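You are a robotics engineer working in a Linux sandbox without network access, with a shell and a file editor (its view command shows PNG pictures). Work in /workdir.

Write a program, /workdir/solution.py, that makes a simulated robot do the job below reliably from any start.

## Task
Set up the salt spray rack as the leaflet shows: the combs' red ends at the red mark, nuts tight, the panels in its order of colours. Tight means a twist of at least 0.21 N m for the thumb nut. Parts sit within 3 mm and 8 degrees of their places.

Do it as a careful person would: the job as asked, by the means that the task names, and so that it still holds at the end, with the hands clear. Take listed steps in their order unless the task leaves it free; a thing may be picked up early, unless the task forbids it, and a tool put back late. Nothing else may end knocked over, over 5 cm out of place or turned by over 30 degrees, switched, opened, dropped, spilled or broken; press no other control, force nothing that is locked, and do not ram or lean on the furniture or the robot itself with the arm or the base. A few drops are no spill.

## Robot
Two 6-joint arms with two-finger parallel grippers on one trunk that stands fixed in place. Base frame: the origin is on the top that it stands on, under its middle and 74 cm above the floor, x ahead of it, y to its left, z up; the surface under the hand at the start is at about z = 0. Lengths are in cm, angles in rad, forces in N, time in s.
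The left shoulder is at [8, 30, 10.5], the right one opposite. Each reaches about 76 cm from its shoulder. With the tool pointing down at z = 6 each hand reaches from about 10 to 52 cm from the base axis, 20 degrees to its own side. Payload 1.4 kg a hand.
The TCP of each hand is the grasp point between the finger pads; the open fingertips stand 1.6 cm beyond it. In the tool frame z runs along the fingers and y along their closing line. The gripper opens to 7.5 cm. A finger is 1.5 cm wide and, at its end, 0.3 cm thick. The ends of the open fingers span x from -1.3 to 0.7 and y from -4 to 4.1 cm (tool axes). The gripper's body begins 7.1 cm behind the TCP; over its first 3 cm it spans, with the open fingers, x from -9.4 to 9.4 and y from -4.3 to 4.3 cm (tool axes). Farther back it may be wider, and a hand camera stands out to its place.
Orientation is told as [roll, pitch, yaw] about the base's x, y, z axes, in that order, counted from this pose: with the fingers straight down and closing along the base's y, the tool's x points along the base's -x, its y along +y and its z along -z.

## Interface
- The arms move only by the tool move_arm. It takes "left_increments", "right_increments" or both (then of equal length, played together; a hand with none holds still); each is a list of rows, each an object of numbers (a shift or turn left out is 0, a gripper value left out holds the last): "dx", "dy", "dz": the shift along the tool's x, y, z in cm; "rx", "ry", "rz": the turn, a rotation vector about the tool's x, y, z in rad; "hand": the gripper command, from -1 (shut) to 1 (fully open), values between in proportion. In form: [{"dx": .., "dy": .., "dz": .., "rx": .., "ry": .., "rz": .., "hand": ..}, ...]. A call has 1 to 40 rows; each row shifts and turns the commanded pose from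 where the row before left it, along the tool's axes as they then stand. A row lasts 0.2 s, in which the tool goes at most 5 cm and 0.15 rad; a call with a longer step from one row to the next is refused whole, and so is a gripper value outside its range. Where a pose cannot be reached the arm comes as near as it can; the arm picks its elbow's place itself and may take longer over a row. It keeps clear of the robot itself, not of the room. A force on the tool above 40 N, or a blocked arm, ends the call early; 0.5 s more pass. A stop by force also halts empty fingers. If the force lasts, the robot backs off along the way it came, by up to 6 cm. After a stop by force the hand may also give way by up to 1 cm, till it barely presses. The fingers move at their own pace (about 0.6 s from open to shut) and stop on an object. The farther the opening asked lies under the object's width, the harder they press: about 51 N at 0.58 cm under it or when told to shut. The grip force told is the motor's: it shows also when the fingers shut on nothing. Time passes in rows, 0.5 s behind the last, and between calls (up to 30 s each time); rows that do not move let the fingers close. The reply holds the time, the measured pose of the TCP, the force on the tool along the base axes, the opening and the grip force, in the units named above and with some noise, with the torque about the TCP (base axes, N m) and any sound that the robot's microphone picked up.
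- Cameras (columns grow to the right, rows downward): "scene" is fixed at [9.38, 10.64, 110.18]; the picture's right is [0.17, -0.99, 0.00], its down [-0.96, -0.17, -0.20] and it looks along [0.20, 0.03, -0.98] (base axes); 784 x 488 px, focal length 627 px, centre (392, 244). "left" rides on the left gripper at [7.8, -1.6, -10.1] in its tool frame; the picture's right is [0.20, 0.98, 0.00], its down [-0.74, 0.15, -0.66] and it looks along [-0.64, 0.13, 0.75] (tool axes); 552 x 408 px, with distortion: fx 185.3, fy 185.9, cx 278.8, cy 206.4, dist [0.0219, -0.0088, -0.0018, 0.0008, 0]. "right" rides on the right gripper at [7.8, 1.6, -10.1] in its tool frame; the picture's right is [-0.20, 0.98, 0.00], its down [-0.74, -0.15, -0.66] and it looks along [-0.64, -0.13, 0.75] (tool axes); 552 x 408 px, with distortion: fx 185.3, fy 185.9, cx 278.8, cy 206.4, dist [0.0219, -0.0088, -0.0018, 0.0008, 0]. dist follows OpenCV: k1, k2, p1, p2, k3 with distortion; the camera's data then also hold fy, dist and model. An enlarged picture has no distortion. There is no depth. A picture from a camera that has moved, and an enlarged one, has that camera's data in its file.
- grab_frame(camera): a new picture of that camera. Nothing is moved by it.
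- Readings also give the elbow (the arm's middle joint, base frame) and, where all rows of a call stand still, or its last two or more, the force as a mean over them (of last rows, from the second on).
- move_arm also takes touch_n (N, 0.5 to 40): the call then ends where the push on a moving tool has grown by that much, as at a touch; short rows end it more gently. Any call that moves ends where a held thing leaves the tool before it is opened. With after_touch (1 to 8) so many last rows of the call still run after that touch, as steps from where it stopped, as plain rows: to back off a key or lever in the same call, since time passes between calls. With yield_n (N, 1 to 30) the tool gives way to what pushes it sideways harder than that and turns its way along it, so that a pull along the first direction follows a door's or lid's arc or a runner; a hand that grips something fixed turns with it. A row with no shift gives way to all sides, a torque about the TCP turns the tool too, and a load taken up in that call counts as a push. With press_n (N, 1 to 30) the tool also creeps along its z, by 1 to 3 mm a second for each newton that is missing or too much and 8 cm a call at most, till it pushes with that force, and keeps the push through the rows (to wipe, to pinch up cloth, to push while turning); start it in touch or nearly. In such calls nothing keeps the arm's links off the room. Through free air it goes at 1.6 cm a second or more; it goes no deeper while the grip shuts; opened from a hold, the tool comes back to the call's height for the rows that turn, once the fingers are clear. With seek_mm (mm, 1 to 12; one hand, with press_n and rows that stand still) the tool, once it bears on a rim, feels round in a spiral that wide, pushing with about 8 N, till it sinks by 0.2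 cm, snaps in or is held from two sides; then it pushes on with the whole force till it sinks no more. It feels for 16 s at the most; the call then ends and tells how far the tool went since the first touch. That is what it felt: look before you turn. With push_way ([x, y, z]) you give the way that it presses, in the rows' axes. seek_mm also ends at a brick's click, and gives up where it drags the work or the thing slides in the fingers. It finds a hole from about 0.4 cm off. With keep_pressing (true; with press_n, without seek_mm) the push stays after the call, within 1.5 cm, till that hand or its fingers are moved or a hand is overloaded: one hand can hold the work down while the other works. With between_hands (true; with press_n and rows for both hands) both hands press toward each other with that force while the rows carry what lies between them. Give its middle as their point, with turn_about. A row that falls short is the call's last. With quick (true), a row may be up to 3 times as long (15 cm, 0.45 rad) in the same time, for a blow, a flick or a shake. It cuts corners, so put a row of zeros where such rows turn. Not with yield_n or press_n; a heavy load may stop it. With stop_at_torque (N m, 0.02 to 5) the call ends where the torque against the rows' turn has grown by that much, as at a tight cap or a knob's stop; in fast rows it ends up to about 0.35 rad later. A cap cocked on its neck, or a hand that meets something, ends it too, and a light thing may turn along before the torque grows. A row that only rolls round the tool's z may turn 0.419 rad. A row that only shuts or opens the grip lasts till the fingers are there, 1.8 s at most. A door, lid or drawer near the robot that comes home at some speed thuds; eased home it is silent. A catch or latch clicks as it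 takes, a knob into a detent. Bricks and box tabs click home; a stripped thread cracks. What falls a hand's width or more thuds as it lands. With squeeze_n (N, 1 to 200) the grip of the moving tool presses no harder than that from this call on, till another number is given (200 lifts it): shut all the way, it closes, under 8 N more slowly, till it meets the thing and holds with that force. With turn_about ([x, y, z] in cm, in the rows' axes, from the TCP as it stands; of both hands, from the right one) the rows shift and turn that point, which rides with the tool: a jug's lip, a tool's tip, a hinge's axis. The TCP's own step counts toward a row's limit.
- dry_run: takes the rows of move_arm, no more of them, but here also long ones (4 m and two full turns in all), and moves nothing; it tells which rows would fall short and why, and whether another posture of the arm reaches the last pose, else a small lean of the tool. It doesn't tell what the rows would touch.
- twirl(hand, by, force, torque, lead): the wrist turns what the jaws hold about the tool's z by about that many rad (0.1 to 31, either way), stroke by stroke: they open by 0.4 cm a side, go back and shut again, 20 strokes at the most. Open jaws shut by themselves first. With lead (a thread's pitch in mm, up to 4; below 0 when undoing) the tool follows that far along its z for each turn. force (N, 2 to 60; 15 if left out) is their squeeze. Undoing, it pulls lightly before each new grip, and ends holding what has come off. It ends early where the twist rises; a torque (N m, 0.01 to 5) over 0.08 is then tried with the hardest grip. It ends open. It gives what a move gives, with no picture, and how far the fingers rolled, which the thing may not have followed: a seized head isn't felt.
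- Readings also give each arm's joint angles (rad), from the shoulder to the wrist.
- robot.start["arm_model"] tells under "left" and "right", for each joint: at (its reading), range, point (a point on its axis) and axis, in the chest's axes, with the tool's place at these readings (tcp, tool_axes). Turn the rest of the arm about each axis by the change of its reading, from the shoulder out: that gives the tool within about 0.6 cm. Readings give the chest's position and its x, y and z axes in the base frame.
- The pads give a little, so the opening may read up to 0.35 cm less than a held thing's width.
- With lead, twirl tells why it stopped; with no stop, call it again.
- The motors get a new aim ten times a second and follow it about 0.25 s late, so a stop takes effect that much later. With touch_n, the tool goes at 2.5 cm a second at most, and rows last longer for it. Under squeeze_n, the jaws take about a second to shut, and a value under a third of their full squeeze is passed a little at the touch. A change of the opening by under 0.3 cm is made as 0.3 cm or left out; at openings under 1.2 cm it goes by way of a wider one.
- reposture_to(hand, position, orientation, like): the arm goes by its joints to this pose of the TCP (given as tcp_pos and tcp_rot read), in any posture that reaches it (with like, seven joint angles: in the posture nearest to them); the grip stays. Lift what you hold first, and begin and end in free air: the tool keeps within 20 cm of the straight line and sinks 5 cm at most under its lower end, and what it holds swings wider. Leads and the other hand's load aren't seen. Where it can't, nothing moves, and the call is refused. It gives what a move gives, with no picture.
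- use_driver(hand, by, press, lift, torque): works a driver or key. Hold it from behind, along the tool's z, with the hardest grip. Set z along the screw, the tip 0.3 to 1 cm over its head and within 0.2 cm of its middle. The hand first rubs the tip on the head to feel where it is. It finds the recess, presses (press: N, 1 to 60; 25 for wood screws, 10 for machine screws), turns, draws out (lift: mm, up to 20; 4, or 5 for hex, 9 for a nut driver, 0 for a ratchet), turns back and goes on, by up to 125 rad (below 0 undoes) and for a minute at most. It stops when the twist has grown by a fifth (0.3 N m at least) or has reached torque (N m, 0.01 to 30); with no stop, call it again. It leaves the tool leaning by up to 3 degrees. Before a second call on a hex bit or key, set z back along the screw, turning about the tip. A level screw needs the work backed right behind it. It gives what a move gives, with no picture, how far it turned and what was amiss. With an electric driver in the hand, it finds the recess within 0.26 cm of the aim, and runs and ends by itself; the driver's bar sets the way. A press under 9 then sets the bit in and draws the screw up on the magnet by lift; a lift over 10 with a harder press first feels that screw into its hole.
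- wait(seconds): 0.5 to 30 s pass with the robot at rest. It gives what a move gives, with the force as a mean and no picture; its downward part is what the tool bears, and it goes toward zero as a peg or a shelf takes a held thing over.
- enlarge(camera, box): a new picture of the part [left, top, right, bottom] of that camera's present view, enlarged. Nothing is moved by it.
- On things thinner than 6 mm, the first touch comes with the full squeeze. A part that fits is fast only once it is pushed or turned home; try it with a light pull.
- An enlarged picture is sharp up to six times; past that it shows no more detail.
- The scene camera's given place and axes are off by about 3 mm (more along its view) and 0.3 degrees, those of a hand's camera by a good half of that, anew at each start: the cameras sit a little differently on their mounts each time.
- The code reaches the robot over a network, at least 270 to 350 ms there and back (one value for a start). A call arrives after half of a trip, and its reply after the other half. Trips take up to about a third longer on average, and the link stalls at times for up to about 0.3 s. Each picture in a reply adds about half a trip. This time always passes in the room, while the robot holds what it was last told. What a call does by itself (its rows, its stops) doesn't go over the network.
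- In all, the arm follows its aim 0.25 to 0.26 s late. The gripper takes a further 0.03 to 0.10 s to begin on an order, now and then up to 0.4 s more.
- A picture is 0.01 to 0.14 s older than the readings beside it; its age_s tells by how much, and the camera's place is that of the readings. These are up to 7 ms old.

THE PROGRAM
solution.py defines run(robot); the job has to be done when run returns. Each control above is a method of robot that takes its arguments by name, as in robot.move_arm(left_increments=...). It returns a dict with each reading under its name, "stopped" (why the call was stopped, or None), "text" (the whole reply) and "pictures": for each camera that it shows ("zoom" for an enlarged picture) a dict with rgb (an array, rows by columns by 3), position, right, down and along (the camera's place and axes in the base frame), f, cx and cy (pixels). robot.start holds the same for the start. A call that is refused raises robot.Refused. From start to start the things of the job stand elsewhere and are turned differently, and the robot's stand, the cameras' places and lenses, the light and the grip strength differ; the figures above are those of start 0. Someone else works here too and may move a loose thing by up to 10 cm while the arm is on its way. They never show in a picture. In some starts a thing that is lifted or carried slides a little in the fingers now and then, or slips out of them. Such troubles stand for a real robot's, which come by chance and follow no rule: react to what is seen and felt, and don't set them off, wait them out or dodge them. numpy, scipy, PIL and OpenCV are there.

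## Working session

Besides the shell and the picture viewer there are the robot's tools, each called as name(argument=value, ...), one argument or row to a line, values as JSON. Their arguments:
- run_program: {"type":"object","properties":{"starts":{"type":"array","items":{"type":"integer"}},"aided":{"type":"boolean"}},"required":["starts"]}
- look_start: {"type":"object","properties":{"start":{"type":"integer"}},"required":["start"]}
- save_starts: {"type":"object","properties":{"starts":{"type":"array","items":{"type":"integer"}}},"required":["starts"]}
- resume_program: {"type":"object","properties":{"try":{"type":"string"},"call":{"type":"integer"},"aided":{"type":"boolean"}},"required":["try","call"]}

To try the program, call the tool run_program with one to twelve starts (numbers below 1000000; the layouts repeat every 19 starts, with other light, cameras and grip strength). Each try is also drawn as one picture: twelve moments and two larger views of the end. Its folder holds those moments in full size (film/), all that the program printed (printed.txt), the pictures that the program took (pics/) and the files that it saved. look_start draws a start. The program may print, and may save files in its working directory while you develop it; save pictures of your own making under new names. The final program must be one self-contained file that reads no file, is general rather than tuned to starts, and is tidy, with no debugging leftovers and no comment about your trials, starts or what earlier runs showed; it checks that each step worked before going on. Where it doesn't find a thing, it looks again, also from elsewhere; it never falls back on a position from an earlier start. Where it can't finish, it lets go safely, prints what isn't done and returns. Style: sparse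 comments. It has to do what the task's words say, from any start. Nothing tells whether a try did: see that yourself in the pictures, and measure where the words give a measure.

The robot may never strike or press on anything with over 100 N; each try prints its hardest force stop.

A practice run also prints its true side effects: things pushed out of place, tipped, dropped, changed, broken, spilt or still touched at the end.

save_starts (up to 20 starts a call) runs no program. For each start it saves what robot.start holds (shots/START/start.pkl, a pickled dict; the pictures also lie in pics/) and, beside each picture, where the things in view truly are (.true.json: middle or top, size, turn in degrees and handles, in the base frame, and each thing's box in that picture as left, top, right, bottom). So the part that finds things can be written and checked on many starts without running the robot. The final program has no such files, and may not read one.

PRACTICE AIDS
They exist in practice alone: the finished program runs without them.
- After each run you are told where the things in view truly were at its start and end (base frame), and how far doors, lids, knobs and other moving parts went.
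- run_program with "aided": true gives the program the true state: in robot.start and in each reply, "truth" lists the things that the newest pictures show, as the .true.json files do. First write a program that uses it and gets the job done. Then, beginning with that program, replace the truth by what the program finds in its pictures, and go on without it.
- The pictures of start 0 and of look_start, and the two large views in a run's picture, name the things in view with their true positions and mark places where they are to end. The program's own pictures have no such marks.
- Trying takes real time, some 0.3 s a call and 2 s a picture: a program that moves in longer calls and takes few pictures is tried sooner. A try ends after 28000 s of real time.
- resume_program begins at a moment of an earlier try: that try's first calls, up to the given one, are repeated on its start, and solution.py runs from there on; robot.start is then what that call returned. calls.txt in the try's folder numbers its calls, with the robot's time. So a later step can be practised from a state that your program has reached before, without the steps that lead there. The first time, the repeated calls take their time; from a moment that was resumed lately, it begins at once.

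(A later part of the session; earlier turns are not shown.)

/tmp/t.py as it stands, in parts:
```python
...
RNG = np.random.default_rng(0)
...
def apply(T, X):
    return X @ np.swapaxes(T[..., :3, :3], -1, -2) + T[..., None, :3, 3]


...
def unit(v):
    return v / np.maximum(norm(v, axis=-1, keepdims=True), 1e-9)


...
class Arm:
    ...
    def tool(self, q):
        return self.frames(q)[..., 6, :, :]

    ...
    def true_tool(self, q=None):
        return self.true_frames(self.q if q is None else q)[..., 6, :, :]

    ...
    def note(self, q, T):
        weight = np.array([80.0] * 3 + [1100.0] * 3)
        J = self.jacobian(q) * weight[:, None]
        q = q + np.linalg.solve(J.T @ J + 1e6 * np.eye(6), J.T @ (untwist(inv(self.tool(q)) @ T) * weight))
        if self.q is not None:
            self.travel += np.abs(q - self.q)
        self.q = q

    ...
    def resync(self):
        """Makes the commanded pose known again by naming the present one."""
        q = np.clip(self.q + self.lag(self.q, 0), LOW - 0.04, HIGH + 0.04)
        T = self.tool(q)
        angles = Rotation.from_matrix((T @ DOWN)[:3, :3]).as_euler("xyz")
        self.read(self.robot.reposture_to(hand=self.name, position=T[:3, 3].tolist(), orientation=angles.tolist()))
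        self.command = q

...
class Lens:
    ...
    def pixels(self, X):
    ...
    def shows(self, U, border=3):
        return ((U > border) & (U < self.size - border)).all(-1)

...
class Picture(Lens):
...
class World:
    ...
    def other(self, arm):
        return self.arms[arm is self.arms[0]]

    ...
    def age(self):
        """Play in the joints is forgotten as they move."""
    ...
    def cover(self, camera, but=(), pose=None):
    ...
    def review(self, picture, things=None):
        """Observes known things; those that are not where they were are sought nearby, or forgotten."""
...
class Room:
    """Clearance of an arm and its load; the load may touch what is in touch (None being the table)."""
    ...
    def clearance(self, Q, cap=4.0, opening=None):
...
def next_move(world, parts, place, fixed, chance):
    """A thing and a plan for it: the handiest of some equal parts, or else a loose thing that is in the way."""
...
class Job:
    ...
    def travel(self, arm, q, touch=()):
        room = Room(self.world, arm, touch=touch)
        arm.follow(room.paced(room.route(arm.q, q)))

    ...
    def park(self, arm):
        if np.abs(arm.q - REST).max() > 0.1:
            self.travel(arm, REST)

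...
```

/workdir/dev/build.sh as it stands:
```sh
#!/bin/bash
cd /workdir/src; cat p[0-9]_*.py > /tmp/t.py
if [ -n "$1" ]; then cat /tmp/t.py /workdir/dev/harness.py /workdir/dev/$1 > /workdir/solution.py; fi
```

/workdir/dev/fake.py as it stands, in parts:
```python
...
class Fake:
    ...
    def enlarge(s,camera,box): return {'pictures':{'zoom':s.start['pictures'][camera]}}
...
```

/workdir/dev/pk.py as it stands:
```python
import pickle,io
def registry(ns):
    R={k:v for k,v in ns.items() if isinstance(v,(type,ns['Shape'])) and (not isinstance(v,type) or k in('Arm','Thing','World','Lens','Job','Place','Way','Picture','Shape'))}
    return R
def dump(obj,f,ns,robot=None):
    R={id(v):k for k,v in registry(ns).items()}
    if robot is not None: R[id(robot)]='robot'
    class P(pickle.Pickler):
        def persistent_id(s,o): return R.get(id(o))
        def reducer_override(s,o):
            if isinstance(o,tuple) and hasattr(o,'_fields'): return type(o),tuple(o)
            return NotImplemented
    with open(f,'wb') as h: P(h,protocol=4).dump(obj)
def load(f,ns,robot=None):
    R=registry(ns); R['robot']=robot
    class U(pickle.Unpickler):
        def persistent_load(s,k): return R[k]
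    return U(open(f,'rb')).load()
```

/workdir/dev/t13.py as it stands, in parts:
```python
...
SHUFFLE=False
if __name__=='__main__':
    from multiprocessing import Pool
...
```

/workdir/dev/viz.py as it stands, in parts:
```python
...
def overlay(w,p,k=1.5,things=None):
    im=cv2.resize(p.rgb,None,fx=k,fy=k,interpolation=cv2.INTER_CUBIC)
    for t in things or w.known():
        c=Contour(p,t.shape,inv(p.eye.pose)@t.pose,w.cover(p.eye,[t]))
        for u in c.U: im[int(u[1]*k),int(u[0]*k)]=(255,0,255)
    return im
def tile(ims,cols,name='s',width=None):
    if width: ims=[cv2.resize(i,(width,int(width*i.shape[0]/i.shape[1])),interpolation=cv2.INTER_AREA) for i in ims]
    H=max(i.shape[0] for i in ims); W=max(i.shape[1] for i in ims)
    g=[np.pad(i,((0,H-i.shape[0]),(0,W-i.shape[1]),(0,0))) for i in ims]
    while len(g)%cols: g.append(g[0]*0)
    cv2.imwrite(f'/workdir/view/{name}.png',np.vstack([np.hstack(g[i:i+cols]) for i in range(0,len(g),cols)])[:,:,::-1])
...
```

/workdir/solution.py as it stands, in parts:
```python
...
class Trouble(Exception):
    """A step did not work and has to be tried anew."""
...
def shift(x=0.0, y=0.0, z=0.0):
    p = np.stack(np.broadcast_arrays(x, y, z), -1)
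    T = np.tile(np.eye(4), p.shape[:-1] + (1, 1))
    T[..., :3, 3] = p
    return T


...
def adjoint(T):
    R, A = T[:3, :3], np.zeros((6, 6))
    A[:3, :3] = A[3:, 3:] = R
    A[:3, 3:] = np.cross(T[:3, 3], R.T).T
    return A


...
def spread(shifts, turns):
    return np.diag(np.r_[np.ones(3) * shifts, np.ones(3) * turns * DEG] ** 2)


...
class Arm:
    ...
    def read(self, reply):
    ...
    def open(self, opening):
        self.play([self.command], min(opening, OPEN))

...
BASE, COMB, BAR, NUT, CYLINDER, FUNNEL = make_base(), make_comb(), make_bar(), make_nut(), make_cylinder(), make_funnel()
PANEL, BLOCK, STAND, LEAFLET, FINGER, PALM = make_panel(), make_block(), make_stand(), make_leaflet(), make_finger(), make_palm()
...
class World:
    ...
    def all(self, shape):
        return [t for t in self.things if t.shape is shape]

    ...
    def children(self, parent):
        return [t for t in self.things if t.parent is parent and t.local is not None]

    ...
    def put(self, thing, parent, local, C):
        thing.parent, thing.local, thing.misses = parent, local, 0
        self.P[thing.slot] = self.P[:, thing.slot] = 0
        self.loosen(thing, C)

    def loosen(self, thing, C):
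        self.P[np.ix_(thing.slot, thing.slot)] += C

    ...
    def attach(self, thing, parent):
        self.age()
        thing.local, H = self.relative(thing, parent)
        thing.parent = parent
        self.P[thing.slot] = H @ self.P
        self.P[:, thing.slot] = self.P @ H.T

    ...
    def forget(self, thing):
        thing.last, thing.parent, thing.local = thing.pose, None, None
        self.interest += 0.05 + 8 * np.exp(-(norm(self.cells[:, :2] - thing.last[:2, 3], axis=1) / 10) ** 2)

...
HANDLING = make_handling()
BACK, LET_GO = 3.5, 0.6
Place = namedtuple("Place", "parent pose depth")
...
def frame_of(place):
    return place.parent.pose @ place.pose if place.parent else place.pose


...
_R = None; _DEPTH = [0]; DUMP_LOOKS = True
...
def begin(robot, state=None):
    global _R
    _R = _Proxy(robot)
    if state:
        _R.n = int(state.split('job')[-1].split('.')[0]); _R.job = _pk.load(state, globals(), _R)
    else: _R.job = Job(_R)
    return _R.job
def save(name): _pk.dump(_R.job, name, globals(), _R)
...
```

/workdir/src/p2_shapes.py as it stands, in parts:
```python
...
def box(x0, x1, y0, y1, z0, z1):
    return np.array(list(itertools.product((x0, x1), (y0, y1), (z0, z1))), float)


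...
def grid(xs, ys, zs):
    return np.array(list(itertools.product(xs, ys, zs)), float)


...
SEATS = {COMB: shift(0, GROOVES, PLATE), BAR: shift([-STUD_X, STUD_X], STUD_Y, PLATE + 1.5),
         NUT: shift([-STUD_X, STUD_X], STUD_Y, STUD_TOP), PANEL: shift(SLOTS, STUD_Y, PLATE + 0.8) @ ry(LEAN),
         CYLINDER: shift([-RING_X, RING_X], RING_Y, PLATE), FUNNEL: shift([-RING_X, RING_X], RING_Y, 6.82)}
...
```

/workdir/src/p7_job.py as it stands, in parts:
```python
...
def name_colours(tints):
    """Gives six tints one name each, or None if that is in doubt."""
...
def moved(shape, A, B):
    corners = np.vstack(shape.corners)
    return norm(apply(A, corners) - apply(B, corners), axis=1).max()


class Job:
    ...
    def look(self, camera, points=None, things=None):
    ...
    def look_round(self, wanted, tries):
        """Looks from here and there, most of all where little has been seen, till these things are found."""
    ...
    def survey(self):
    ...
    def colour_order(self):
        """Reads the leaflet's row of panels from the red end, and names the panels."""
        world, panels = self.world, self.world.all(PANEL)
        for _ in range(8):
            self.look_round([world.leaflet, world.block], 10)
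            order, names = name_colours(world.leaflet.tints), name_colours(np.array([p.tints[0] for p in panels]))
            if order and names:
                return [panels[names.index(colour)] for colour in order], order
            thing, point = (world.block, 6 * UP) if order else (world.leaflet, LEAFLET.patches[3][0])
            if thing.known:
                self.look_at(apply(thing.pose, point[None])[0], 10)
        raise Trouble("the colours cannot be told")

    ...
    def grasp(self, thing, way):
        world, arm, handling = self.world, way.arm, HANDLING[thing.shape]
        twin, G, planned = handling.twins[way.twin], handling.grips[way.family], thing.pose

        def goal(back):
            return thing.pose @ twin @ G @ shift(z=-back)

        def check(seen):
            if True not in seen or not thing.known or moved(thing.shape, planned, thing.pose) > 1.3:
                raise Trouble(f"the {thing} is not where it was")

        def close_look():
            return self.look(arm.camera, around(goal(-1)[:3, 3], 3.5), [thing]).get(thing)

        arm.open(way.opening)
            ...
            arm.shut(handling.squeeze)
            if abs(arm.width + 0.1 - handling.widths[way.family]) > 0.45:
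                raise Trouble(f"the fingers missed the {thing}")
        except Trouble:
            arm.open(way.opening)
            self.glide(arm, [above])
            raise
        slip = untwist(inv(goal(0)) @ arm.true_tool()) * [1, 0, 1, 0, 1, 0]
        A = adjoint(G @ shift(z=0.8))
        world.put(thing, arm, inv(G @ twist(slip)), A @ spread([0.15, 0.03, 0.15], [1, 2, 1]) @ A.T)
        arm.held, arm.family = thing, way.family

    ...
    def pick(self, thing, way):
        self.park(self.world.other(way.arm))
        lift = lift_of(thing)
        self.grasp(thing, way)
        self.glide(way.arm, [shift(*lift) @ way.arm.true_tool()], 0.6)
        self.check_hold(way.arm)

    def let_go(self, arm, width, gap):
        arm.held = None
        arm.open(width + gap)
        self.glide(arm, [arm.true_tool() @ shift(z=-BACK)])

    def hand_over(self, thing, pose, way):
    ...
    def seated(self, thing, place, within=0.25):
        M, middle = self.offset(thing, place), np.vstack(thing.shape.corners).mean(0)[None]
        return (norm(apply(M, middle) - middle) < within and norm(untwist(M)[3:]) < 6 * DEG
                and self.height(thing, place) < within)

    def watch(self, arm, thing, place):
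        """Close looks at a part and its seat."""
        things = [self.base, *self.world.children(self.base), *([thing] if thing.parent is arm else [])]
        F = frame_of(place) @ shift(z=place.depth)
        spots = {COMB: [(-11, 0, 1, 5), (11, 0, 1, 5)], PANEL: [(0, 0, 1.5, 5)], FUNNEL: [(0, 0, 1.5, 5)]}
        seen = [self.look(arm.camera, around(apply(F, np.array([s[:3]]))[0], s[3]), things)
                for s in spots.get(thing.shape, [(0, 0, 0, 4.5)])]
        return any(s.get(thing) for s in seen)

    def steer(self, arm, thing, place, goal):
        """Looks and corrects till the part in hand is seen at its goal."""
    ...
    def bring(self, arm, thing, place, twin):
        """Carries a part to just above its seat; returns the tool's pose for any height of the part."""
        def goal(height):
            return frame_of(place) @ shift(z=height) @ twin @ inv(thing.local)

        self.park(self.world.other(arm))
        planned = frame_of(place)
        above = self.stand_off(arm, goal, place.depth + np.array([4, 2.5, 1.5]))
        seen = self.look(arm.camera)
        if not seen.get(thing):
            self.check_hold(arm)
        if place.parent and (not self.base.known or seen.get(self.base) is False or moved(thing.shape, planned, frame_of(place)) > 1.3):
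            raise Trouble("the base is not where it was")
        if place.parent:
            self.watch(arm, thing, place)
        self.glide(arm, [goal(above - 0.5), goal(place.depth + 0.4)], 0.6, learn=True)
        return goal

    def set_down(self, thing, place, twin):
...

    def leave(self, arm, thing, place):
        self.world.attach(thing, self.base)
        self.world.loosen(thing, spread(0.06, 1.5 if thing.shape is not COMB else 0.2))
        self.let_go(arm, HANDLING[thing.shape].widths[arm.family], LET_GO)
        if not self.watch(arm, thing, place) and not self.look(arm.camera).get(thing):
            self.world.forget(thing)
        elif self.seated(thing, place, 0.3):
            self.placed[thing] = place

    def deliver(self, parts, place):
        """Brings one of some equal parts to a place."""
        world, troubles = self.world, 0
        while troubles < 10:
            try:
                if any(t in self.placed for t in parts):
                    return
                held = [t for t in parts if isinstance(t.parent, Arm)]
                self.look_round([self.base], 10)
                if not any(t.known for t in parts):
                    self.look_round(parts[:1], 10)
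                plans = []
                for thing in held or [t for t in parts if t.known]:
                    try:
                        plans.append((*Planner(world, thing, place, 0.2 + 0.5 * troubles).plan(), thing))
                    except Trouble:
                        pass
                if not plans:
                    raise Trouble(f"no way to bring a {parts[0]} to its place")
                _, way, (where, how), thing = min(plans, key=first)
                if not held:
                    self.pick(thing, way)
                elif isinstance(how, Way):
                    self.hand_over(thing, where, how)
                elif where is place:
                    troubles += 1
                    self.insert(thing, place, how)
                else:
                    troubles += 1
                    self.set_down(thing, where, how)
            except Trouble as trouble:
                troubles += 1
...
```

```bash
cd /workdir; python - <<'E'
p='/workdir/src/p7_job.py'; s=open(p).read()
s=s.replace('''        twin, G, planned = handling.twins[way.twin], handling.grips[way.family], thing.pose

        def goal(back):
            return thing.pose @ twin @ G @ shift(z=-back)
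''','''        approach, planned = handling.twins[way.twin] @ handling.approaches[way.family], thing.pose

        def goal(back):
            return thing.pose @ approach @ shift(z=-back)
''')
s=s.replace('''        A = adjoint(G @ shift(z=0.8))
        world.put(thing, arm,''','''        G, thing.last = handling.grips[way.family], thing.pose
        A = adjoint(G @ shift(z=0.8))
        world.put(thing, arm,''')
s=s.replace('''        things = [self.base, *self.world.children(self.base), *([thing] if thing.parent is arm else [])]
''','''        things = [place.parent, *self.world.children(place.parent), *([thing] if thing.parent is arm else [])]
''')
s=s.replace("place.depth + np.array([4, 2.5, 1.5]))","place.depth + np.array([4, 2.5, 1.2]))")
s=s.replace('''        if place.parent and (not self.base.known or seen.get(self.base) is False or moved(thing.shape, planned, frame_of(place)) > 1.3):
            raise Trouble("the base is not where it was")
        if place.parent:
''','''        if place.parent:
            if not place.parent.known or seen.get(place.parent) is False or moved(thing.shape, planned, frame_of(place)) > 1.3:
                raise Trouble(f"the {place.parent} is not where it was")
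''')
a=s.index("    def leave(self")
s=s[:a]+'''    def leave(self, arm, thing, place):
        self.world.attach(thing, place.parent)
        self.world.loosen(thing, spread(0.06, 1.5 if thing.shape is not COMB else 0.2))
        self.let_go(arm, HANDLING[thing.shape].widths[arm.family], LET_GO)
        if not self.watch(arm, thing, place) and not self.look(arm.camera).get(thing):
            self.world.forget(thing)
            raise Trouble(f"the {thing} is not seen in its place")
        if not self.seated(thing, place, 0.3):
            raise Trouble(f"the {thing} is not well in its place")

    def screw(self, thing, place, twin):
        arm = thing.parent
        goal = self.bring(arm, thing, place, twin)
        self.steer(arm, thing, place, lambda: goal(0.3))
        raise SystemExit

    def deliver(self, parts, place):
        """Brings one of some equal parts to a place."""
        world, troubles = self.world, 0
        while troubles < 12:
            try:
                self.look_round([self.base], 10)
                if not any(t.known for t in parts):
                    self.look_round(parts, 10)
                if not self.base.known or not any(t.known for t in parts):
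                    raise Trouble(f"the base or a {parts[0]} is not found")
                thing, plan = next_move(world, parts, place, list(self.placed), 0.2 + 0.4 * troubles)
                if not plan:
                    raise Trouble(f"no way to bring the {thing} to its place")
                _, way, (where, how) = plan
                if not isinstance(thing.parent, Arm):
                    self.pick(thing, way)
                    continue
                if isinstance(how, Way):
                    self.hand_over(thing, where, how)
                elif not where.parent:
                    self.set_down(thing, where, how)
                else:
                    (self.screw if thing.shape is NUT else self.insert)(thing, where, how)
                if where is place:
                    self.placed[thing] = place
                    return
            except Trouble as trouble:
                print("trying anew:", trouble)
                self.recover()
            troubles += 1
        raise Trouble(f"a {parts[0]} could not be put in its place")

    def recover(self):
        raise SystemExit

    def fit_all(self, shape):
        for pose in SEATS[shape]:
            if not any(np.allclose(p.pose, pose) for p in self.placed.values()):
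                self.deliver([t for t in self.world.all(shape) if t not in self.placed], Place(self.base, pose, HANDLING[shape].depth))

    def fit_panels(self):
        for panel, pose in list(zip(self.colour_order(), SEATS[PANEL]))[::-1]:
            if panel not in self.placed:
                self.deliver([panel], Place(self.base, pose, HANDLING[PANEL].depth))

    def work(self):
        if not self.world.surveyed:
            self.survey()
        self.colour_order()
        for shape in (COMB, BAR, NUT):
            self.fit_all(shape)
        self.fit_panels()
        for shape in (CYLINDER, FUNNEL):
            self.fit_all(shape)
'''
s=s.replace('''        world, panels = self.world, self.world.all(PANEL)
        for _ in range(8):
            self.look_round([world.leaflet, world.block], 10)
            order, names = name_colours(world.leaflet.tints), name_colours(np.array([p.tints[0] for p in panels]))
            if order and names:
                return [panels[names.index(colour)] for colour in order], order
''','''        world, panels = self.world, self.world.all(PANEL)
        for _ in range(8):
            order, names = name_colours(world.leaflet.tints), name_colours(np.array([p.tints[0] for p in panels]))
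            if order and names:
                for panel, name in zip(panels, names):
                    panel.colour = name
                return [panels[names.index(colour)] for colour in order]
            self.look_round([world.leaflet, world.block], 10)
''')
open(p,'w').write(s)
E
cat > dev/e11.py <<'E'
STATE = None
try: exec(open('/workdir/dev/cfg.py').read())
except FileNotFoundError: pass
def run(robot):
    job = begin(robot, STATE)
    try: job.work()
    except SystemExit: print('exit', _R.n)
    except Trouble as e: print('gave up', e, _R.n)
    save(f'st/job{_R.n}.pkl')
E
echo "STATE=None" > dev/cfg.py; dev/build.sh e11.py; python -c "import ast;ast.parse(open('solution.py').read())"
```

```text
(no output)
```

run_program(
  starts=[4,13],
  aided=true,
)

```text
start 4: the program ran to its end; ended at 238 s after 150 calls; force stops 0; side effects: fog bar1 is still touched; picture: runs/016_start4/film.png
truly, at the start (base frame, cm): rack base middle [31.1, 21.8, 2.5], turned -89.0 degrees; slotted comb middle [45.7, 44.0, 1.6], turned -79.0 degrees; clamp bar middle [27.8, -31.6, 0.5], turned 45.0 degrees; slotted comb middle [43.5, 7.3, 1.6], turned -89.0 degrees; clamp bar middle [34.7, -7.8, 0.5], turned 92.0 degrees; silver test panel middle [27.9, 53.1, 5.6], turned -70.0 degrees; red test panel middle [23.8, 64.4, 5.6], turned -70.0 degrees; gold test panel middle [30.7, 45.6, 5.6], turned -70.0 degrees; blue test panel middle [25.2, 60.6, 5.6], turned -70.0 degrees; black test panel middle [29.2, 49.6, 5.6], turned -70.0 degrees; green test panel middle [26.6, 56.8, 5.6], turned -70.0 degrees; fog cylinder middle [33.9, -0.2, 5.0], turned 18.0 degrees; fog funnel middle [21.9, -0.8, 3.9], turned -82.0 degrees; fog cylinder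 middle [54.3, -4.4, 5.0], turned 124.0 degrees; fog funnel middle [43.5, -19.7, 3.9], turned -154.0 degrees; thumb nut middle [13.8, -1.6, 0.8], turned 7.0 degrees
truly, at the end (base frame, cm): rack base middle [31.1, 21.8, 2.5], turned -89.0 degrees; slotted comb middle [25.2, 21.6, 3.0], turned -89.0 degrees; clamp bar middle [27.8, -31.6, 0.5], turned 45.0 degrees; slotted comb middle [29.6, 21.7, 3.0], turned -89.0 degrees; clamp bar middle [26.8, 35.6, 5.7], turned 91.0 degrees; silver test panel middle [27.9, 53.1, 5.6], turned -70.0 degrees; red test panel middle [23.8, 64.4, 5.6], turned -70.0 degrees; gold test panel middle [30.7, 45.6, 5.6], turned -70.0 degrees; blue test panel middle [25.2, 60.6, 5.6], turned -70.0 degrees; black test panel middle [29.2, 49.6, 5.6], turned -70.0 degrees; green test panel middle [26.6, 56.8, 5.6], turned -70.0 degrees; fog cylinder middle [33.9, -0.2, 5.0], turned 18.0 degrees; fog funnel middle [21.9, -0.8, 3.9], turned -82.0 degrees; fog cylinder middle [54.3, -4.4, 5.0], turned 124.0 degrees; fog funnel middle [43.5, -19.7, 3.9], turned -154.0 degrees; thumb nut middle [13.8, -1.6, 0.8], turned 7.0 degrees
trying anew: the bar does not go into its place
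exit 150

start 13: the program ran to its end; ended at 368 s after 259 calls; force stops 0; side effects: fog nut1 is still touched; picture: runs/016_start13/film.png
truly, at the start (base frame, cm): rack base middle [32.1, -20.1, 2.5], turned -88.0 degrees; slotted comb middle [43.9, -1.8, 1.6], turned -88.0 degrees; clamp bar middle [39.0, -44.4, 0.5], turned 99.0 degrees; slotted comb middle [46.2, -35.5, 1.6], turned -88.0 degrees; clamp bar middle [18.6, -25.9, 0.5], turned -178.0 degrees; silver test panel middle [20.0, 10.6, 5.6], turned -108.0 degrees; red test panel middle [23.7, 22.0, 5.6], turned -108.0 degrees; gold test panel middle [17.6, 2.9, 5.6], turned -108.0 degrees; blue test panel middle [22.5, 18.2, 5.6], turned -108.0 degrees; black test panel middle [18.9, 7.1, 5.6], turned -108.0 degrees; green test panel middle [21.3, 14.4, 5.6], turned -108.0 degrees; fog cylinder middle [45.3, -62.9, 5.0], turned 73.0 degrees; fog funnel middle [28.5, -47.6, 3.9], turned 165.0 degrees; fog cylinder middle [17.4, -67.9, 5.0], turned 136.0 degrees; fog funnel middle [16.2, -52.4, 3.9], turned -94.0 degrees; thumb nut middle [9.8, -52.6, 0.8], turned 91.0 degrees
truly, at the end (base frame, cm): rack base middle [32.1, -20.1, 2.5], turned -88.0 degrees; slotted comb middle [26.2, -20.3, 3.0], turned -88.0 degrees; clamp bar middle [28.8, -33.9, 2.9], turned 92.0 degrees; slotted comb middle [30.6, -20.1, 3.0], turned -88.0 degrees; clamp bar middle [27.9, -6.3, 2.9], turned 93.0 degrees; silver test panel middle [20.0, 10.6, 5.6], turned -108.0 degrees; red test panel middle [23.7, 22.0, 5.6], turned -108.0 degrees; gold test panel middle [17.6, 2.9, 5.6], turned -108.0 degrees; blue test panel middle [22.5, 18.2, 5.6], turned -108.0 degrees; black test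 panel middle [18.9, 7.1, 5.6], turned -108.0 degrees; green test panel middle [21.3, 14.4, 5.6], turned -108.0 degrees; fog cylinder middle [45.3, -62.9, 5.0], turned 73.0 degrees; fog funnel middle [28.5, -47.6, 3.9], turned 165.0 degrees; fog cylinder middle [17.4, -67.9, 5.0], turned 136.0 degrees; fog funnel middle [16.2, -52.4, 3.9], turned -94.0 degrees; thumb nut middle [9.8, -52.6, 0.8], turned 91.0 degrees
exit 259
```

```bash
cd /workdir; sed -n '/deliver/,$p' runs/016_start4/log.txt | cut -c1-190 | awk 'NR<=52 || /bar/ && !/look/ || (NR>104 && !/look/)' | head -130
```

```text
  19    40s  deliver* [comb7 comb8] place(base [ 0.  -1.5  1.2])
  19    40s   plan comb7 [0.22 way(0.0 left f76 t0 o3.2) [place(base [ 0.  -1.5  1.2]) [0. 0. 0.]]]
  19    40s   plan comb8 [0.20 way(0.0 left f61 t0 o3.2) [place(base [ 0.  -1.5  1.2]) [0. 0. 0.]]]
  19    40s   pick* comb8 way(0.0 left f61 t0 o3.2)
  19    40s    park right
  19    40s    grasp comb8 way(0.0 left f61 t0 o3.2)
  20    42s     open 3.20 -> 3.19
  21    48s     travel left [43.15  8.85  9.69] [-32.  35. -26. -16.  -8. -58.]
  22    48s     look left  {leaflet0:True base1:True funnel3:True cylinder5:True comb8:True nut10:True bar12:True}
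  23    48s     look left zoom {comb8:True}
  24    52s     glide left [43.2   8.03  3.91] [-33.  37. -18. -27.  -7. -57.]
  25    52s     look left zoom {comb8:True}
  26    55s     glide left [43.17  7.54  2.6 ] [-34.  38. -16. -30.  -7. -56.]
  27    56s     settle 0.98
  28    57s     shut 200 -> 1.14
  29    60s    glide left [43.35  7.6   4.82] [-33.  38. -20. -25.  -7. -56.]
  29    60s    check_hold left
  30    60s   plan comb8 [0.58 way(0.0 left f61 t0 o0.0) [place(base [ 0.  -1.5  1.2]) [0. 0. 0.]]]
  30    60s   insert* comb8 place(base [ 0.  -1.5  1.2]) [0. 0. 0.]
  30    60s    bring left comb8 place(base [ 0.  -1.5  1.2]) [0. 0. 0.]
  30    60s     park right
  31    66s     travel left [28.99 22.03  7.67] [-23.  -5.  29. -28.  -8. -66.]
  32    66s     look left  {leaflet0:True base1:True comb8:True nut9:True nut10:True}
  33    66s     look left zoom {base1:True comb8:True}
  34    66s     look left zoom {base1:True comb8:True}
  34    66s      = watch True [ 0.05 -0.52  3.67] [-1.46  0.14 -0.3 ] sd [0.03 0.02 0.03] [0.15 0.26 0.11]
  35    71s     glide left [29.22 22.1   4.47] [-23.  -3.  35. -36.  -8. -66.]
  35    71s    steer left comb8 place(base [ 0.  -1.5  1.2]) .
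  36    71s     look left zoom {base1:True comb8:True}
  37    71s     look left zoom {base1:True}
  37    71s      = watch True [ 0.14 -0.26  0.64] [-0.8  -0.01 -0.28] sd [0.03 0.03 0.03] [0.15 0.24 0.11]
  39    75s     settle 0.82
  40    75s     look left zoom {base1:True comb8:True}
  41    75s     look left zoom {base1:True}
  41    75s      = watch True [0.08 0.02 0.71] [-0.18 -0.08  0.22] sd [0.03 0.02 0.03] [0.14 0.23 0.11]
  42    78s     settle 0.93
  43    79s    glide left [29.38 21.97  3.92] [-23.  -3.  36. -38.  -8. -66.]
  44    79s    look left zoom {base1:True comb8:True}
  45    79s    look left zoom {base1:True}
  45    79s     = watch True [ 0.06 -0.03  0.04] [ 0.03 -0.19  0.24] sd [0.09 0.04 0.04] [0.34 0.41 0.19]
  45    79s    leave left comb8 place(base [ 0.  -1.5  1.2])
  45    79s     let_go left 1.20 0.60
  46    83s      open 1.80 -> 1.85
  47    85s      glide left [29.65 22.58  7.33] [-22.  -5.  30. -30.  -8. -67.]
  48    85s     look left zoom {base1:True comb8:True}
  49    85s     look left zoom {base1:True comb8:True}
  49    85s      = watch True [ 0.08 -0.01  0.05] [ 0.05 -0.48  0.19] sd [0.04 0.03 0.04] [0.37 0.31 0.13]
  49    85s  deliver* [comb7] place(base [ 0.  -5.9  1.2])
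  49    85s   plan comb7 [0.34 way(0.2 left f50 t0 o3.2) [place(base [ 0.  -5.9  1.2]) [0. 0. 0.]]]
  49    85s   pick* comb7 way(0.2 left f50 t0 o3.2)
  49    85s    park right
  49    85s    grasp comb7 way(0.2 left f50 t0 o3.2)
  82   135s  deliver* [bar11 bar12] place(base [-13.8  -3.7   2.7])
  82   135s   plan bar11 [5.74 way(0.3 right f208 t3 o4.0) [place(None [10.44 11.61  0.  ]) [0.  0.  0.5]]]
  82   135s   plan bar12 [3.41 way(0.6 left f281 t0 o4.0) [place(base [-13.8  -3.7   2.7]) [0. 0. 0.]]]
  82   135s   pick* bar12 way(0.6 left f281 t0 o4.0)
  82   135s    grasp bar12 way(0.6 left f281 t0 o4.0)
  89   152s     glide left [33.46 -7.86  2.14] [-53.  48. -31. -24.   9.  55.]
  89   152s     settle 0.74
  90   153s     shut 200 -> 1.89
  91   155s    glide left [33.45 -8.03  5.15] [-53.  48. -38. -17.   9.  55.]
  91   155s    check_hold left
  92   155s   plan bar12 [2.81 way(0.0 left f281 t0 o0.0) [place(base [-13.8  -3.7   2.7]) [0. 0. 0.]]]
  92   155s   insert* bar12 place(base [-13.8  -3.7   2.7]) [0. 0. 0.]
  92   155s    bring left bar12 place(base [-13.8  -3.7   2.7]) [0. 0. 0.]
  92   155s     park right
  93   162s     travel left [25.61 35.62 11.01] [ 15. -15.  30. -25.  -2. -14.]
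  95   162s      = watch True [ 0.1  -0.04  6.66] [ 0.75 -1.   -0.27] sd [0.03 0.04 0.04] [0.26 0.37 0.22]
  96   166s     glide left [25.66 35.56  7.56] [ 15. -14.  37. -33.  -2. -13.]
  96   166s    steer left bar12 place(base [-13.8  -3.7   2.7]) .
  97   166s      = watch True [-0.07  0.04  3.13] [ 0.36 -0.51 -0.06] sd [0.02 0.03 0.04] [0.23 0.3  0.18]
  98   169s    glide left [25.63 35.71  6.88] [ 14. -13.  38. -34.  -1. -13.]
  99   169s     = watch True [-0.11 -0.09  2.47] [ 0.65 -0.31 -0.28] sd [0.02 0.04 0.04] [0.34 0.33 0.21]
 100   172s    glide left [25.58 35.68  7.37] [ 15. -13.  37. -33.  -1. -14.]
 100   172s    steer left bar12 place(base [-13.8  -3.7   2.7]) .
 101   172s      = watch True [-0.08 -0.19  2.9 ] [ 0.26 -0.59 -0.26] sd [0.02 0.03 0.04] [0.26 0.28 0.17]
 106   179s     settle 0.74
 107   179s      = watch True [0.04 0.05 3.01] [ 0.8   0.08 -0.23] sd [0.02 0.03 0.03] [0.21 0.25 0.16]
 108   182s    glide left [25.63 35.57  6.83] [ 14. -13.  38. -34.  -0. -13.]
 109   182s     = watch True [ 0.07 -0.08  2.44] [ 0.15 -0.14 -0.3 ] sd [0.02 0.04 0.04] [0.34 0.32 0.2 ]
 110   184s    glide left [25.57 35.39  7.47] [ 14. -13.  36. -32.  -0. -12.]
 110   184s    steer left bar12 place(base [-13.8  -3.7   2.7]) .
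 111   184s      = watch True [ 0.12 -0.21  2.96] [-0.17 -0.23 -0.29] sd [0.02 0.03 0.04] [0.26 0.27 0.16]
 112   186s     settle 0.88
 113   186s      = watch True [ 0.01 -0.01  2.96] [ 0.24  0.13 -0.07] sd [0.02 0.03 0.03] [0.22 0.24 0.15]
 114   189s    glide left [25.62 35.56  6.85] [ 14. -13.  38. -34.  -0. -12.]
 115   189s     = watch True [ 0.05 -0.08  2.44] [ 0.14  0.01 -0.21] sd [0.02 0.04 0.04] [0.33 0.31 0.21]
 116   191s    glide left [25.51 35.43  7.44] [ 13. -13.  36. -32.  -0. -12.]
 116   191s    steer left bar12 place(base [-13.8  -3.7   2.7]) .
 117   191s      = watch True [ 0.11 -0.27  2.95] [-0.28  0.04 -0.22] sd [0.02 0.03 0.04] [0.25 0.27 0.16]
 121   198s     settle 0.49
 122   198s      = watch True [0.03 0.   2.98] [ 0.46  0.07 -0.19] sd [0.02 0.03 0.03] [0.22 0.25 0.16]
 123   200s    glide left [25.57 35.51  6.87] [ 14. -13.  37. -34.  -0. -12.]
 124   200s     = watch True [ 0.05 -0.13  2.43] [-0.04 -0.01 -0.27] sd [0.02 0.04 0.04] [0.33 0.31 0.2 ]
 125   204s    glide left [25.45 35.45  6.43] [ 14. -13.  39. -35.   0. -12.]
 126   204s     = watch True [ 0.06 -0.03  2.26] [ 1.62  0.22 -0.34] sd [0.03 0.04 0.05] [0.34 0.34 0.2 ]
 127   207s    glide left [25.6  35.48  7.44] [ 14. -14.  38. -33.  -0. -12.]
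 127   207s    steer left bar12 place(base [-13.8  -3.7   2.7]) .
 128   207s      = watch True [ 0.12 -0.43  2.77] [ 1.19  0.07 -0.28] sd [0.02 0.03 0.04] [0.26 0.28 0.16]
 131   212s     settle 0.95
 132   212s      = watch True [-0.07  0.02  2.99] [0.48 0.15 0.05] sd [0.02 0.03 0.03] [0.21 0.26 0.15]
 133   214s    glide left [25.61 35.48  6.84] [ 13. -12.  37. -33.   0. -12.]
 134   214s     = watch True [-0.02 -0.14  2.43] [0.04 0.07 0.02] sd [0.02 0.04 0.04] [0.34 0.32 0.21]
 135   218s    glide left [25.53 35.53  6.49] [ 13. -12.  38. -34.   0. -12.]
 136   218s     = watch True [-0.02 -0.1   2.36] [1.31 0.4  0.09] sd [0.03 0.05 0.05] [0.37 0.35 0.23]
 137   221s    glide left [25.73 35.58  7.66] [ 13. -13.  36. -32.   0. -12.]
 137   221s    steer left bar12 place(base [-13.8  -3.7   2.7]) .
 138   221s      = watch True [ 0.01 -0.52  3.18] [0.91 0.43 0.48] sd [0.03 0.04 0.04] [0.27 0.3  0.2 ]
 141   226s     settle 0.58
 142   226s      = watch True [0.02 0.21 2.9 ] [ 0.37 -0.12 -0.01] sd [0.03 0.03 0.04] [0.23 0.27 0.18]
 146   233s     settle 0.58
 147   233s      = watch True [-0.03 -0.01  3.02] [0.07 0.25 0.25] sd [0.02 0.03 0.03] [0.2  0.25 0.16]
 148   236s    glide left [25.66 35.59  6.85] [ 14. -11.  37. -33.   0. -12.]
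 149   236s     = watch True [-0.04 -0.04  2.46] [ 0.15  0.1  -0.26] sd [0.02 0.04 0.04] [0.34 0.32 0.21]
 150   238s    glide left [25.71 35.55  7.21] [ 13. -11.  36. -32.   0. -12.]
 150   238s   insert TROUBLE the bar does not go into its place
 150   238s   recover
```

```bash
cd /workdir/dev; cat > lk.py <<'E'
from viz import *
import pk,json,os
def state(run,n):
    j=pk.load(f'../runs/{run}/st/look{n}.pkl',vars(TT)); j.world.P=j.world.P.astype(float); return j
def data(run,n):
    L=sorted(glob.glob(f'../runs/{run}/pics/*.json')); base=int(open(f'../runs/{run}/calls.txt').readline().split()[0])
    looks=sorted(int(f.split('look')[-1][:-4]) for f in glob.glob(f'../runs/{run}/st/look*.pkl'))
    L=[f for f in L if not f.split('/')[-1].startswith('000')]; L.sort(key=lambda f:int(f.split('/')[-1].split('_')[0]))
    f=L[len(L)-len(looks)+looks.index(n)]; d=json.load(open(f)); d['rgb']=cv2.imread(f[:-4]+'png')[:,:,::-1].copy(); return d
def picture(run,n):
    j=state(run,n); w=j.world; d=data(run,n)
    eye=min(w.cameras.values(),key=lambda c:norm((c.lens.given if c.parent is None else c.parent.tool(c.parent.q)@c.mount)[:3,3]-d['position']))
    p=Picture(d,eye)
    if eye.parent: eye.parent.note(eye.parent.q,p.given@inv(eye.mount))
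    w.age(); return j,p
if __name__=='__main__':
    ims=[]; run=sys.argv[1]
    for a in sys.argv[2:]:
        raw=a.endswith('r'); n=int(a.rstrip('rb')); j,p=picture(run,n)
        if not raw and not a.endswith('b'): j.world.review(p)
        im=overlay(j.world,p,552/p.size[0]) if not raw else cv2.resize(p.rgb,None,fx=552/p.size[0],fy=552/p.size[0]); cv2.putText(im,a,(4,16),0,0.6,(255,255,0),2); ims.append(im)
    tile(ims,2)
E
export OMP_NUM_THREADS=1 OPENBLAS_NUM_THREADS=1; ls ../runs/016_start4/pics | tail -4; python lk.py 016_start4 122r 126r 122 126
```

```text
176_zoom.json
176_zoom.png
178_zoom.json
178_zoom.png
```

View /workdir/view/s.png

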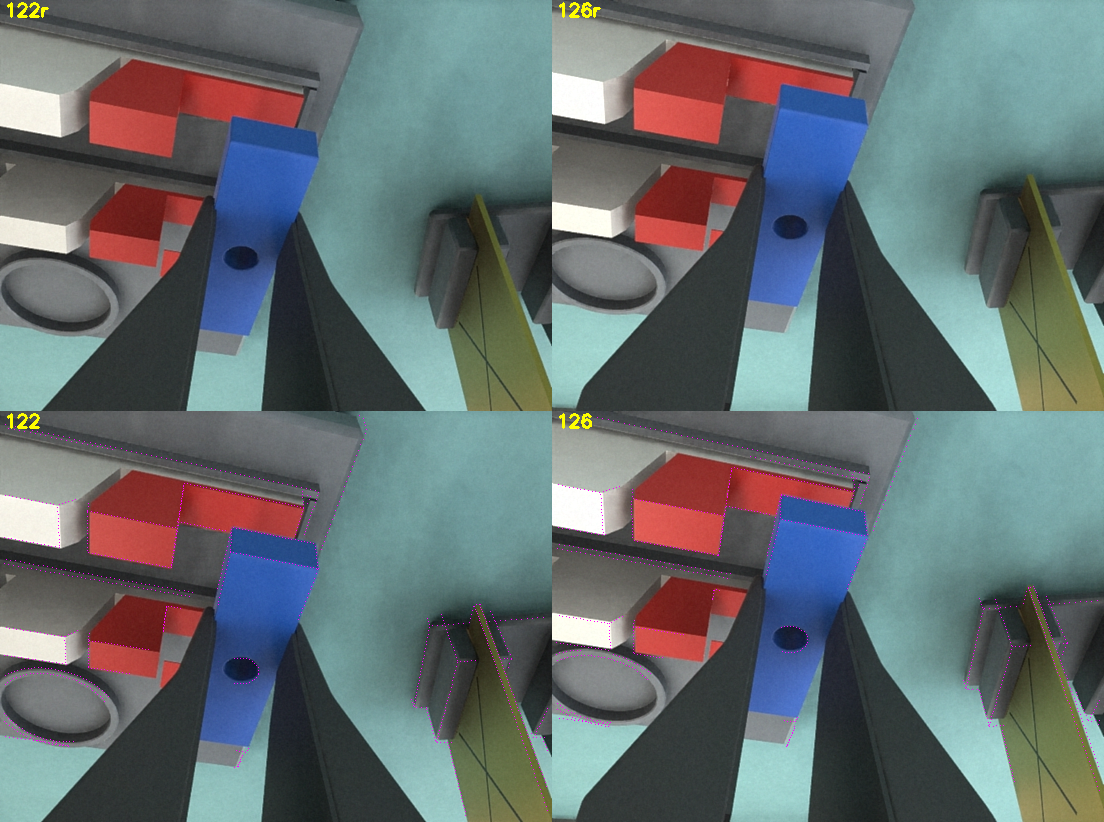

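```bash
cd /workdir/dev; cat dims.py; python - <<'E'
import json,glob
seen={}
for f in glob.glob('../shots/*/pics/*scene.true.json'):
    d=json.load(open(f)); d=d if isinstance(d,list) else d.get('things',d)
    for t in d: seen.setdefault(t['name'],[]).append(t)
for k,v in seen.items(): print(k,len(v),{a:b for a,b in v[0].items() if a not in('name','box')})
E
cat ../start0/pics/000_scene.true.json 2>/dev/null | head -c 600; python lk.py 016_start4 33r 34r; python - <<'E'
from lk import *
ims=[data('016_start4',n)['rgb'] for n in (33,34)]
print(ims[0].shape); tile([cv2.resize(i,None,fx=0.72,fy=0.72,interpolation=cv2.INTER_AREA) if i.shape[1]>700 else i for i in ims],2)
E
```

```text
from viz import *
def score(views,shape):
    out=[]
    for p,M,cover in views:
        TT.RNG=np.random.default_rng(1)
        f=Fit(p,shape,M,spread(0.08,0.25),cover)
        if f.points<20: out.append(0); continue
        c=f.contour; st=p.steps(c.U,c.N,3); g=st/(st+0.06); m=g.shape[1]//2
        out.append((g[:,m]-0.5*(g[:,m-4]+g[:,m+4])).mean())
    return np.mean(out)
def tune(views,make,P,steps,rounds=2):
    P=dict(P)
    for r in range(rounds):
        for k,st in steps.items():
            vs=P[k]+st*np.arange(-2,3)/(1+r); sc=[score(views,make(**{**P,k:v})) for v in vs]
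            P[k]=round(float(vs[np.argmax(sc)]),3)
        print(P,round(max(sc),3),flush=True)
    return P
rack base 19 {'centre': [25.4, 9.4, 2.5], 'size': [32.4, 17.0, 4.9], 'yaw': -96.0, 'tilt': 0, 'foot_top_z': [0.0, 4.9]}
slotted comb 38 {'centre': [41.9, 30.3, 1.6], 'size': [30.0, 1.2, 3.2], 'yaw': -95.0, 'tilt': 0, 'foot_top_z': [0.0, 3.2]}
clamp bar 36 {'centre': [20.9, -12.8, 0.5], 'size': [2.0, 7.2, 1.0], 'yaw': -50.0, 'tilt': 0, 'foot_top_z': [0.0, 1.0]}
silver test panel 19 {'centre': [21.1, 42.8, 5.6], 'size': [0.2, 7.0, 10.0], 'yaw': -107.0, 'tilt': 2, 'foot_top_z': [0.6, 10.6]}
red test panel 19 {'centre': [24.6, 54.3, 5.6], 'size': [0.2, 7.0, 10.0], 'yaw': -107.0, 'tilt': 2, 'foot_top_z': [0.6, 10.6]}
gold test panel 19 {'centre': [18.7, 35.2, 5.6], 'size': [0.2, 7.0, 10.0], 'yaw': -107.0, 'tilt': 2, 'foot_top_z': [0.6, 10.6]}
blue test panel 19 {'centre': [23.4, 50.5, 5.6], 'size': [0.2, 7.0, 10.0], 'yaw': -107.0, 'tilt': 2, 'foot_top_z': [0.6, 10.6]}
black test panel 19 {'centre': [20.0, 39.3, 5.6], 'size': [0.2, 7.0, 10.0], 'yaw': -107.0, 'tilt': 2, 'foot_top_z': [0.6, 10.6]}
green test panel 19 {'centre': [22.2, 46.7, 5.6], 'size': [0.2, 7.0, 10.0], 'yaw': -107.0, 'tilt': 2, 'foot_top_z': [0.6, 10.6]}
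fog cylinder 38 {'centre': [55.1, -20.7, 5.0], 'size': [4.4, 4.4, 10.0], 'yaw': 89.0, 'tilt': 0, 'foot_top_z': [0.0, 10.0]}
fog funnel 36 {'centre': [22.7, -39.8, 3.9], 'size': [5.8, 5.8, 7.8], 'yaw': 139.0, 'tilt': 0, 'foot_top_z': [0.0, 7.8]}
thumb nut 23 {'centre': [15.8, -24.7, 0.8], 'size': [2.8, 2.8, 1.6], 'yaw': 171.0, 'tilt': 0, 'foot_top_z': [0.0, 1.6]}
(411, 552, 3)
```

View /workdir/view/s.png

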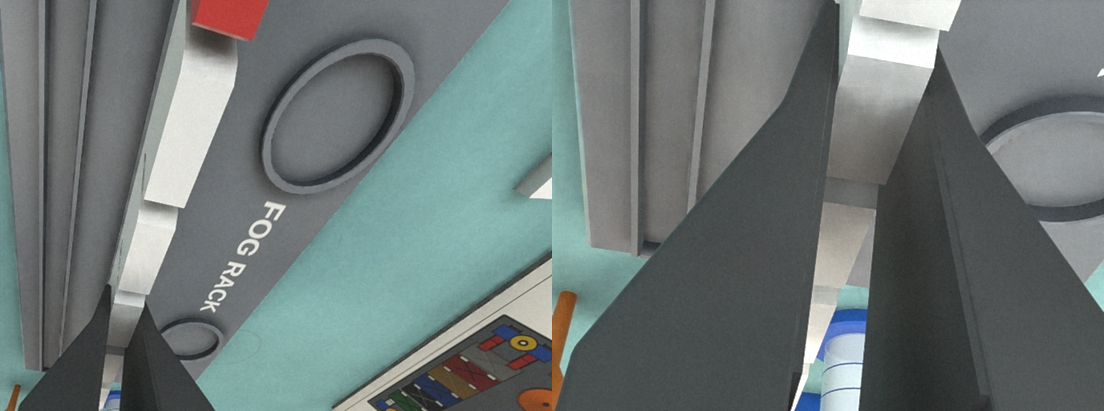

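```bash
cd /workdir; cat > dev/e12.py <<'E'
def run(robot):
    global DUMP_LOOKS
    job = begin(robot, '/workdir/runs/014_start4/st/job19.pkl'); w = job.world; out = []; DUMP_LOOKS = False
    for thing, n, arms in ((w.base, 9, w.arms[:1] * 2 + w.arms[1:]), (w.all(COMB)[1], 4, w.arms)):
      used = []
      for k in range(n):
        arm = arms[k % len(arms)]; job.park(w.other(arm))
        Q = RNG.uniform([-1.7, -0.9, -0.8, -1.6, -1.0, -1.9], [1.7, 0.9, 1.2, -0.15, 1.0, 1.9], (40000, 6))
        C = arm.true_tool(Q) @ arm.camera.local; X = apply(thing.pose, grid(np.linspace(-15, 15, 5), (-7, 0, 7) if thing is w.base else [0], [1.5]))
        Y = apply(inv(C), X); U = arm.camera.lens.pixels(Y); vis = (Y[..., 2] > 5) & arm.camera.lens.shows(U) & ((U[..., 1] < 215) | (np.abs(U[..., 0] - 276) > 150))
        d = C[:, :3, 3] - X.mean(0); score = vis.mean(1) - 0.02 * norm(d, axis=1)
        for u in used: score -= 0.4 * np.exp(-norm(unit(d) - u, axis=1) ** 2 / 0.15)
        best = np.argsort(-score)[:200]; i = best[Room(w, arm).clearance(Q[best]) > 2][0]; used.append(unit(d[i]))
        job.travel(arm, Q[i]); job.look(arm.camera); zooms = []
        U = arm.camera.lens.pixels(apply(inv(arm.camera.pose) @ thing.pose, grid(np.linspace(-16, 16, 17), np.linspace(-8.5, 8.5, 9) if thing is w.base else [0], [0, 2, 4])))
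        for x in (0, 184, 368):
            for y in (0, 136, 272):
                if ((U > [x, y]) & (U < [x + 184, y + 136])).all(1).sum() > 2:
                    zooms.append(_R.enlarge(camera=arm.name, box=[x, y, x + 184, y + 136])['pictures']['zoom'])
        out.append((thing.shape.name, zooms, inv(arm.camera.pose) @ thing.pose, w.cover(arm.camera, [thing])))
    _pk.dump(out, 'views.pkl', {**globals(), 'Cover': Cover})
E
sed -i "s/'Picture','Shape'/'Picture','Shape','Cover'/" dev/pk.py; dev/build.sh e12.py
```

```text
(no output)
```

resume_program(
  try="014_start4",
  call=19,
)

```text
start 4: the program ran to its end; ended at 202 s after 96 calls; force stops 0; side effects: none; picture: runs/017_start4/film.png
truly, at the start (base frame, cm): rack base middle [31.1, 21.8, 2.5], turned -89.0 degrees; slotted comb middle [45.7, 44.0, 1.6], turned -79.0 degrees; clamp bar middle [27.8, -31.6, 0.5], turned 45.0 degrees; slotted comb middle [43.5, 7.3, 1.6], turned -89.0 degrees; clamp bar middle [34.7, -7.8, 0.5], turned 92.0 degrees; silver test panel middle [27.9, 53.1, 5.6], turned -70.0 degrees; red test panel middle [23.8, 64.4, 5.6], turned -70.0 degrees; gold test panel middle [30.7, 45.6, 5.6], turned -70.0 degrees; blue test panel middle [25.2, 60.6, 5.6], turned -70.0 degrees; black test panel middle [29.2, 49.6, 5.6], turned -70.0 degrees; green test panel middle [26.6, 56.8, 5.6], turned -70.0 degrees; fog cylinder middle [33.9, -0.2, 5.0], turned 18.0 degrees; fog funnel middle [21.9, -0.8, 3.9], turned -82.0 degrees; fog cylinder middle [54.3, -4.4, 5.0], turned 124.0 degrees; fog funnel middle [43.5, -19.7, 3.9], turned -154.0 degrees; thumb nut middle [13.8, -1.6, 0.8], turned 7.0 degrees
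truly, at the end (base frame, cm): rack base middle [31.1, 21.8, 2.5], turned -89.0 degrees; slotted comb middle [45.7, 44.0, 1.6], turned -79.0 degrees; clamp bar middle [27.8, -31.6, 0.5], turned 45.0 degrees; slotted comb middle [43.5, 7.3, 1.6], turned -89.0 degrees; clamp bar middle [34.7, -7.8, 0.5], turned 92.0 degrees; silver test panel middle [27.9, 53.1, 5.6], turned -70.0 degrees; red test panel middle [23.8, 64.4, 5.6], turned -70.0 degrees; gold test panel middle [30.7, 45.6, 5.6], turned -70.0 degrees; blue test panel middle [25.2, 60.6, 5.6], turned -70.0 degrees; black test panel middle [29.2, 49.6, 5.6], turned -70.0 degrees; green test panel middle [26.6, 56.8, 5.6], turned -70.0 degrees; fog cylinder middle [33.9, -0.2, 5.0], turned 18.0 degrees; fog funnel middle [21.9, -0.8, 3.9], turned -82.0 degrees; fog cylinder middle [54.3, -4.4, 5.0], turned 124.0 degrees; fog funnel middle [43.5, -19.7, 3.9], turned -154.0 degrees; thumb nut middle [13.8, -1.6, 0.8], turned 7.0 degrees
```

```bash
cd /workdir/dev; cat > mos.py <<'E'
from viz import *
import pk
class Eye: cast=np.zeros(2)
def mosaics(f='../runs/017_start4/views.pkl'):
    out=[]
    for name,zs,M,cover in pk.load(f,vars(TT)):
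        if not zs: continue
        F=540.; W,H=1900,1500; im=np.zeros((H,W,3),np.uint8); A0=Lens(zs[0]).given; have=np.zeros((H,W),np.uint8)
        for z in zs:
            L=Lens(z); R=(inv(A0)@L.given)[:3,:3]
            K=np.array([[L.focal[0],0,L.centre[0]-.5],[0,L.focal[1],L.centre[1]-.5],[0,0,1]]); K0=np.array([[F,0,W/2-.5],[0,F,H/2-.5],[0,0,1]]); Hm=K0@R@inv(K)
            w=cv2.warpPerspective(z['rgb'],Hm,(W,H),flags=cv2.INTER_CUBIC,borderMode=cv2.BORDER_REPLICATE); m=cv2.warpPerspective(np.ones(z['rgb'].shape[:2],np.uint8),Hm,(W,H),flags=cv2.INTER_NEAREST)>0
            im[m]=w[m]; have|=m
        im=cv2.inpaint(im,((cv2.dilate(have,np.ones((15,15)))>0)&(have==0)).astype(np.uint8),2,cv2.INPAINT_TELEA)
        out.append((name,Picture(dict(zs[0],rgb=im,f=F,fy=F,cx=W/2,cy=H/2),Eye()),M,cover))
    return out
if __name__=='__main__':
    V=mosaics(); ims=[]
    for name,p,M,cover in V[:6]:
        U=p.pixels(apply(M,box(-16.5,16.5,-9,9,0,3))); lo,hi=np.clip(U.min(0),0,p.size).astype(int),np.clip(U.max(0),0,p.size).astype(int)
        ims.append(p.rgb[lo[1]:hi[1],lo[0]:hi[0]]); print(ims[-1].shape,inv(M)[:3,3])
    tile([cv2.resize(i,None,fx=min(380/i.shape[1],300/i.shape[0]),fy=min(380/i.shape[1],300/i.shape[0]),interpolation=cv2.INTER_AREA) for i in ims],3)
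E
export OMP_NUM_THREADS=1 OPENBLAS_NUM_THREADS=1; python mos.py
```

```text
(488, 1899, 3) [  0.23 -17.64   7.67]
(756, 1175, 3) [ 4.28 -7.9  20.33]
(690, 971, 3) [23.68 -4.27 12.54]
(628, 1279, 3) [-15.79 -13.77   5.59]
(716, 796, 3) [-20.52  -4.83  18.48]
(400, 1801, 3) [  9.09 -19.17   5.78]
```

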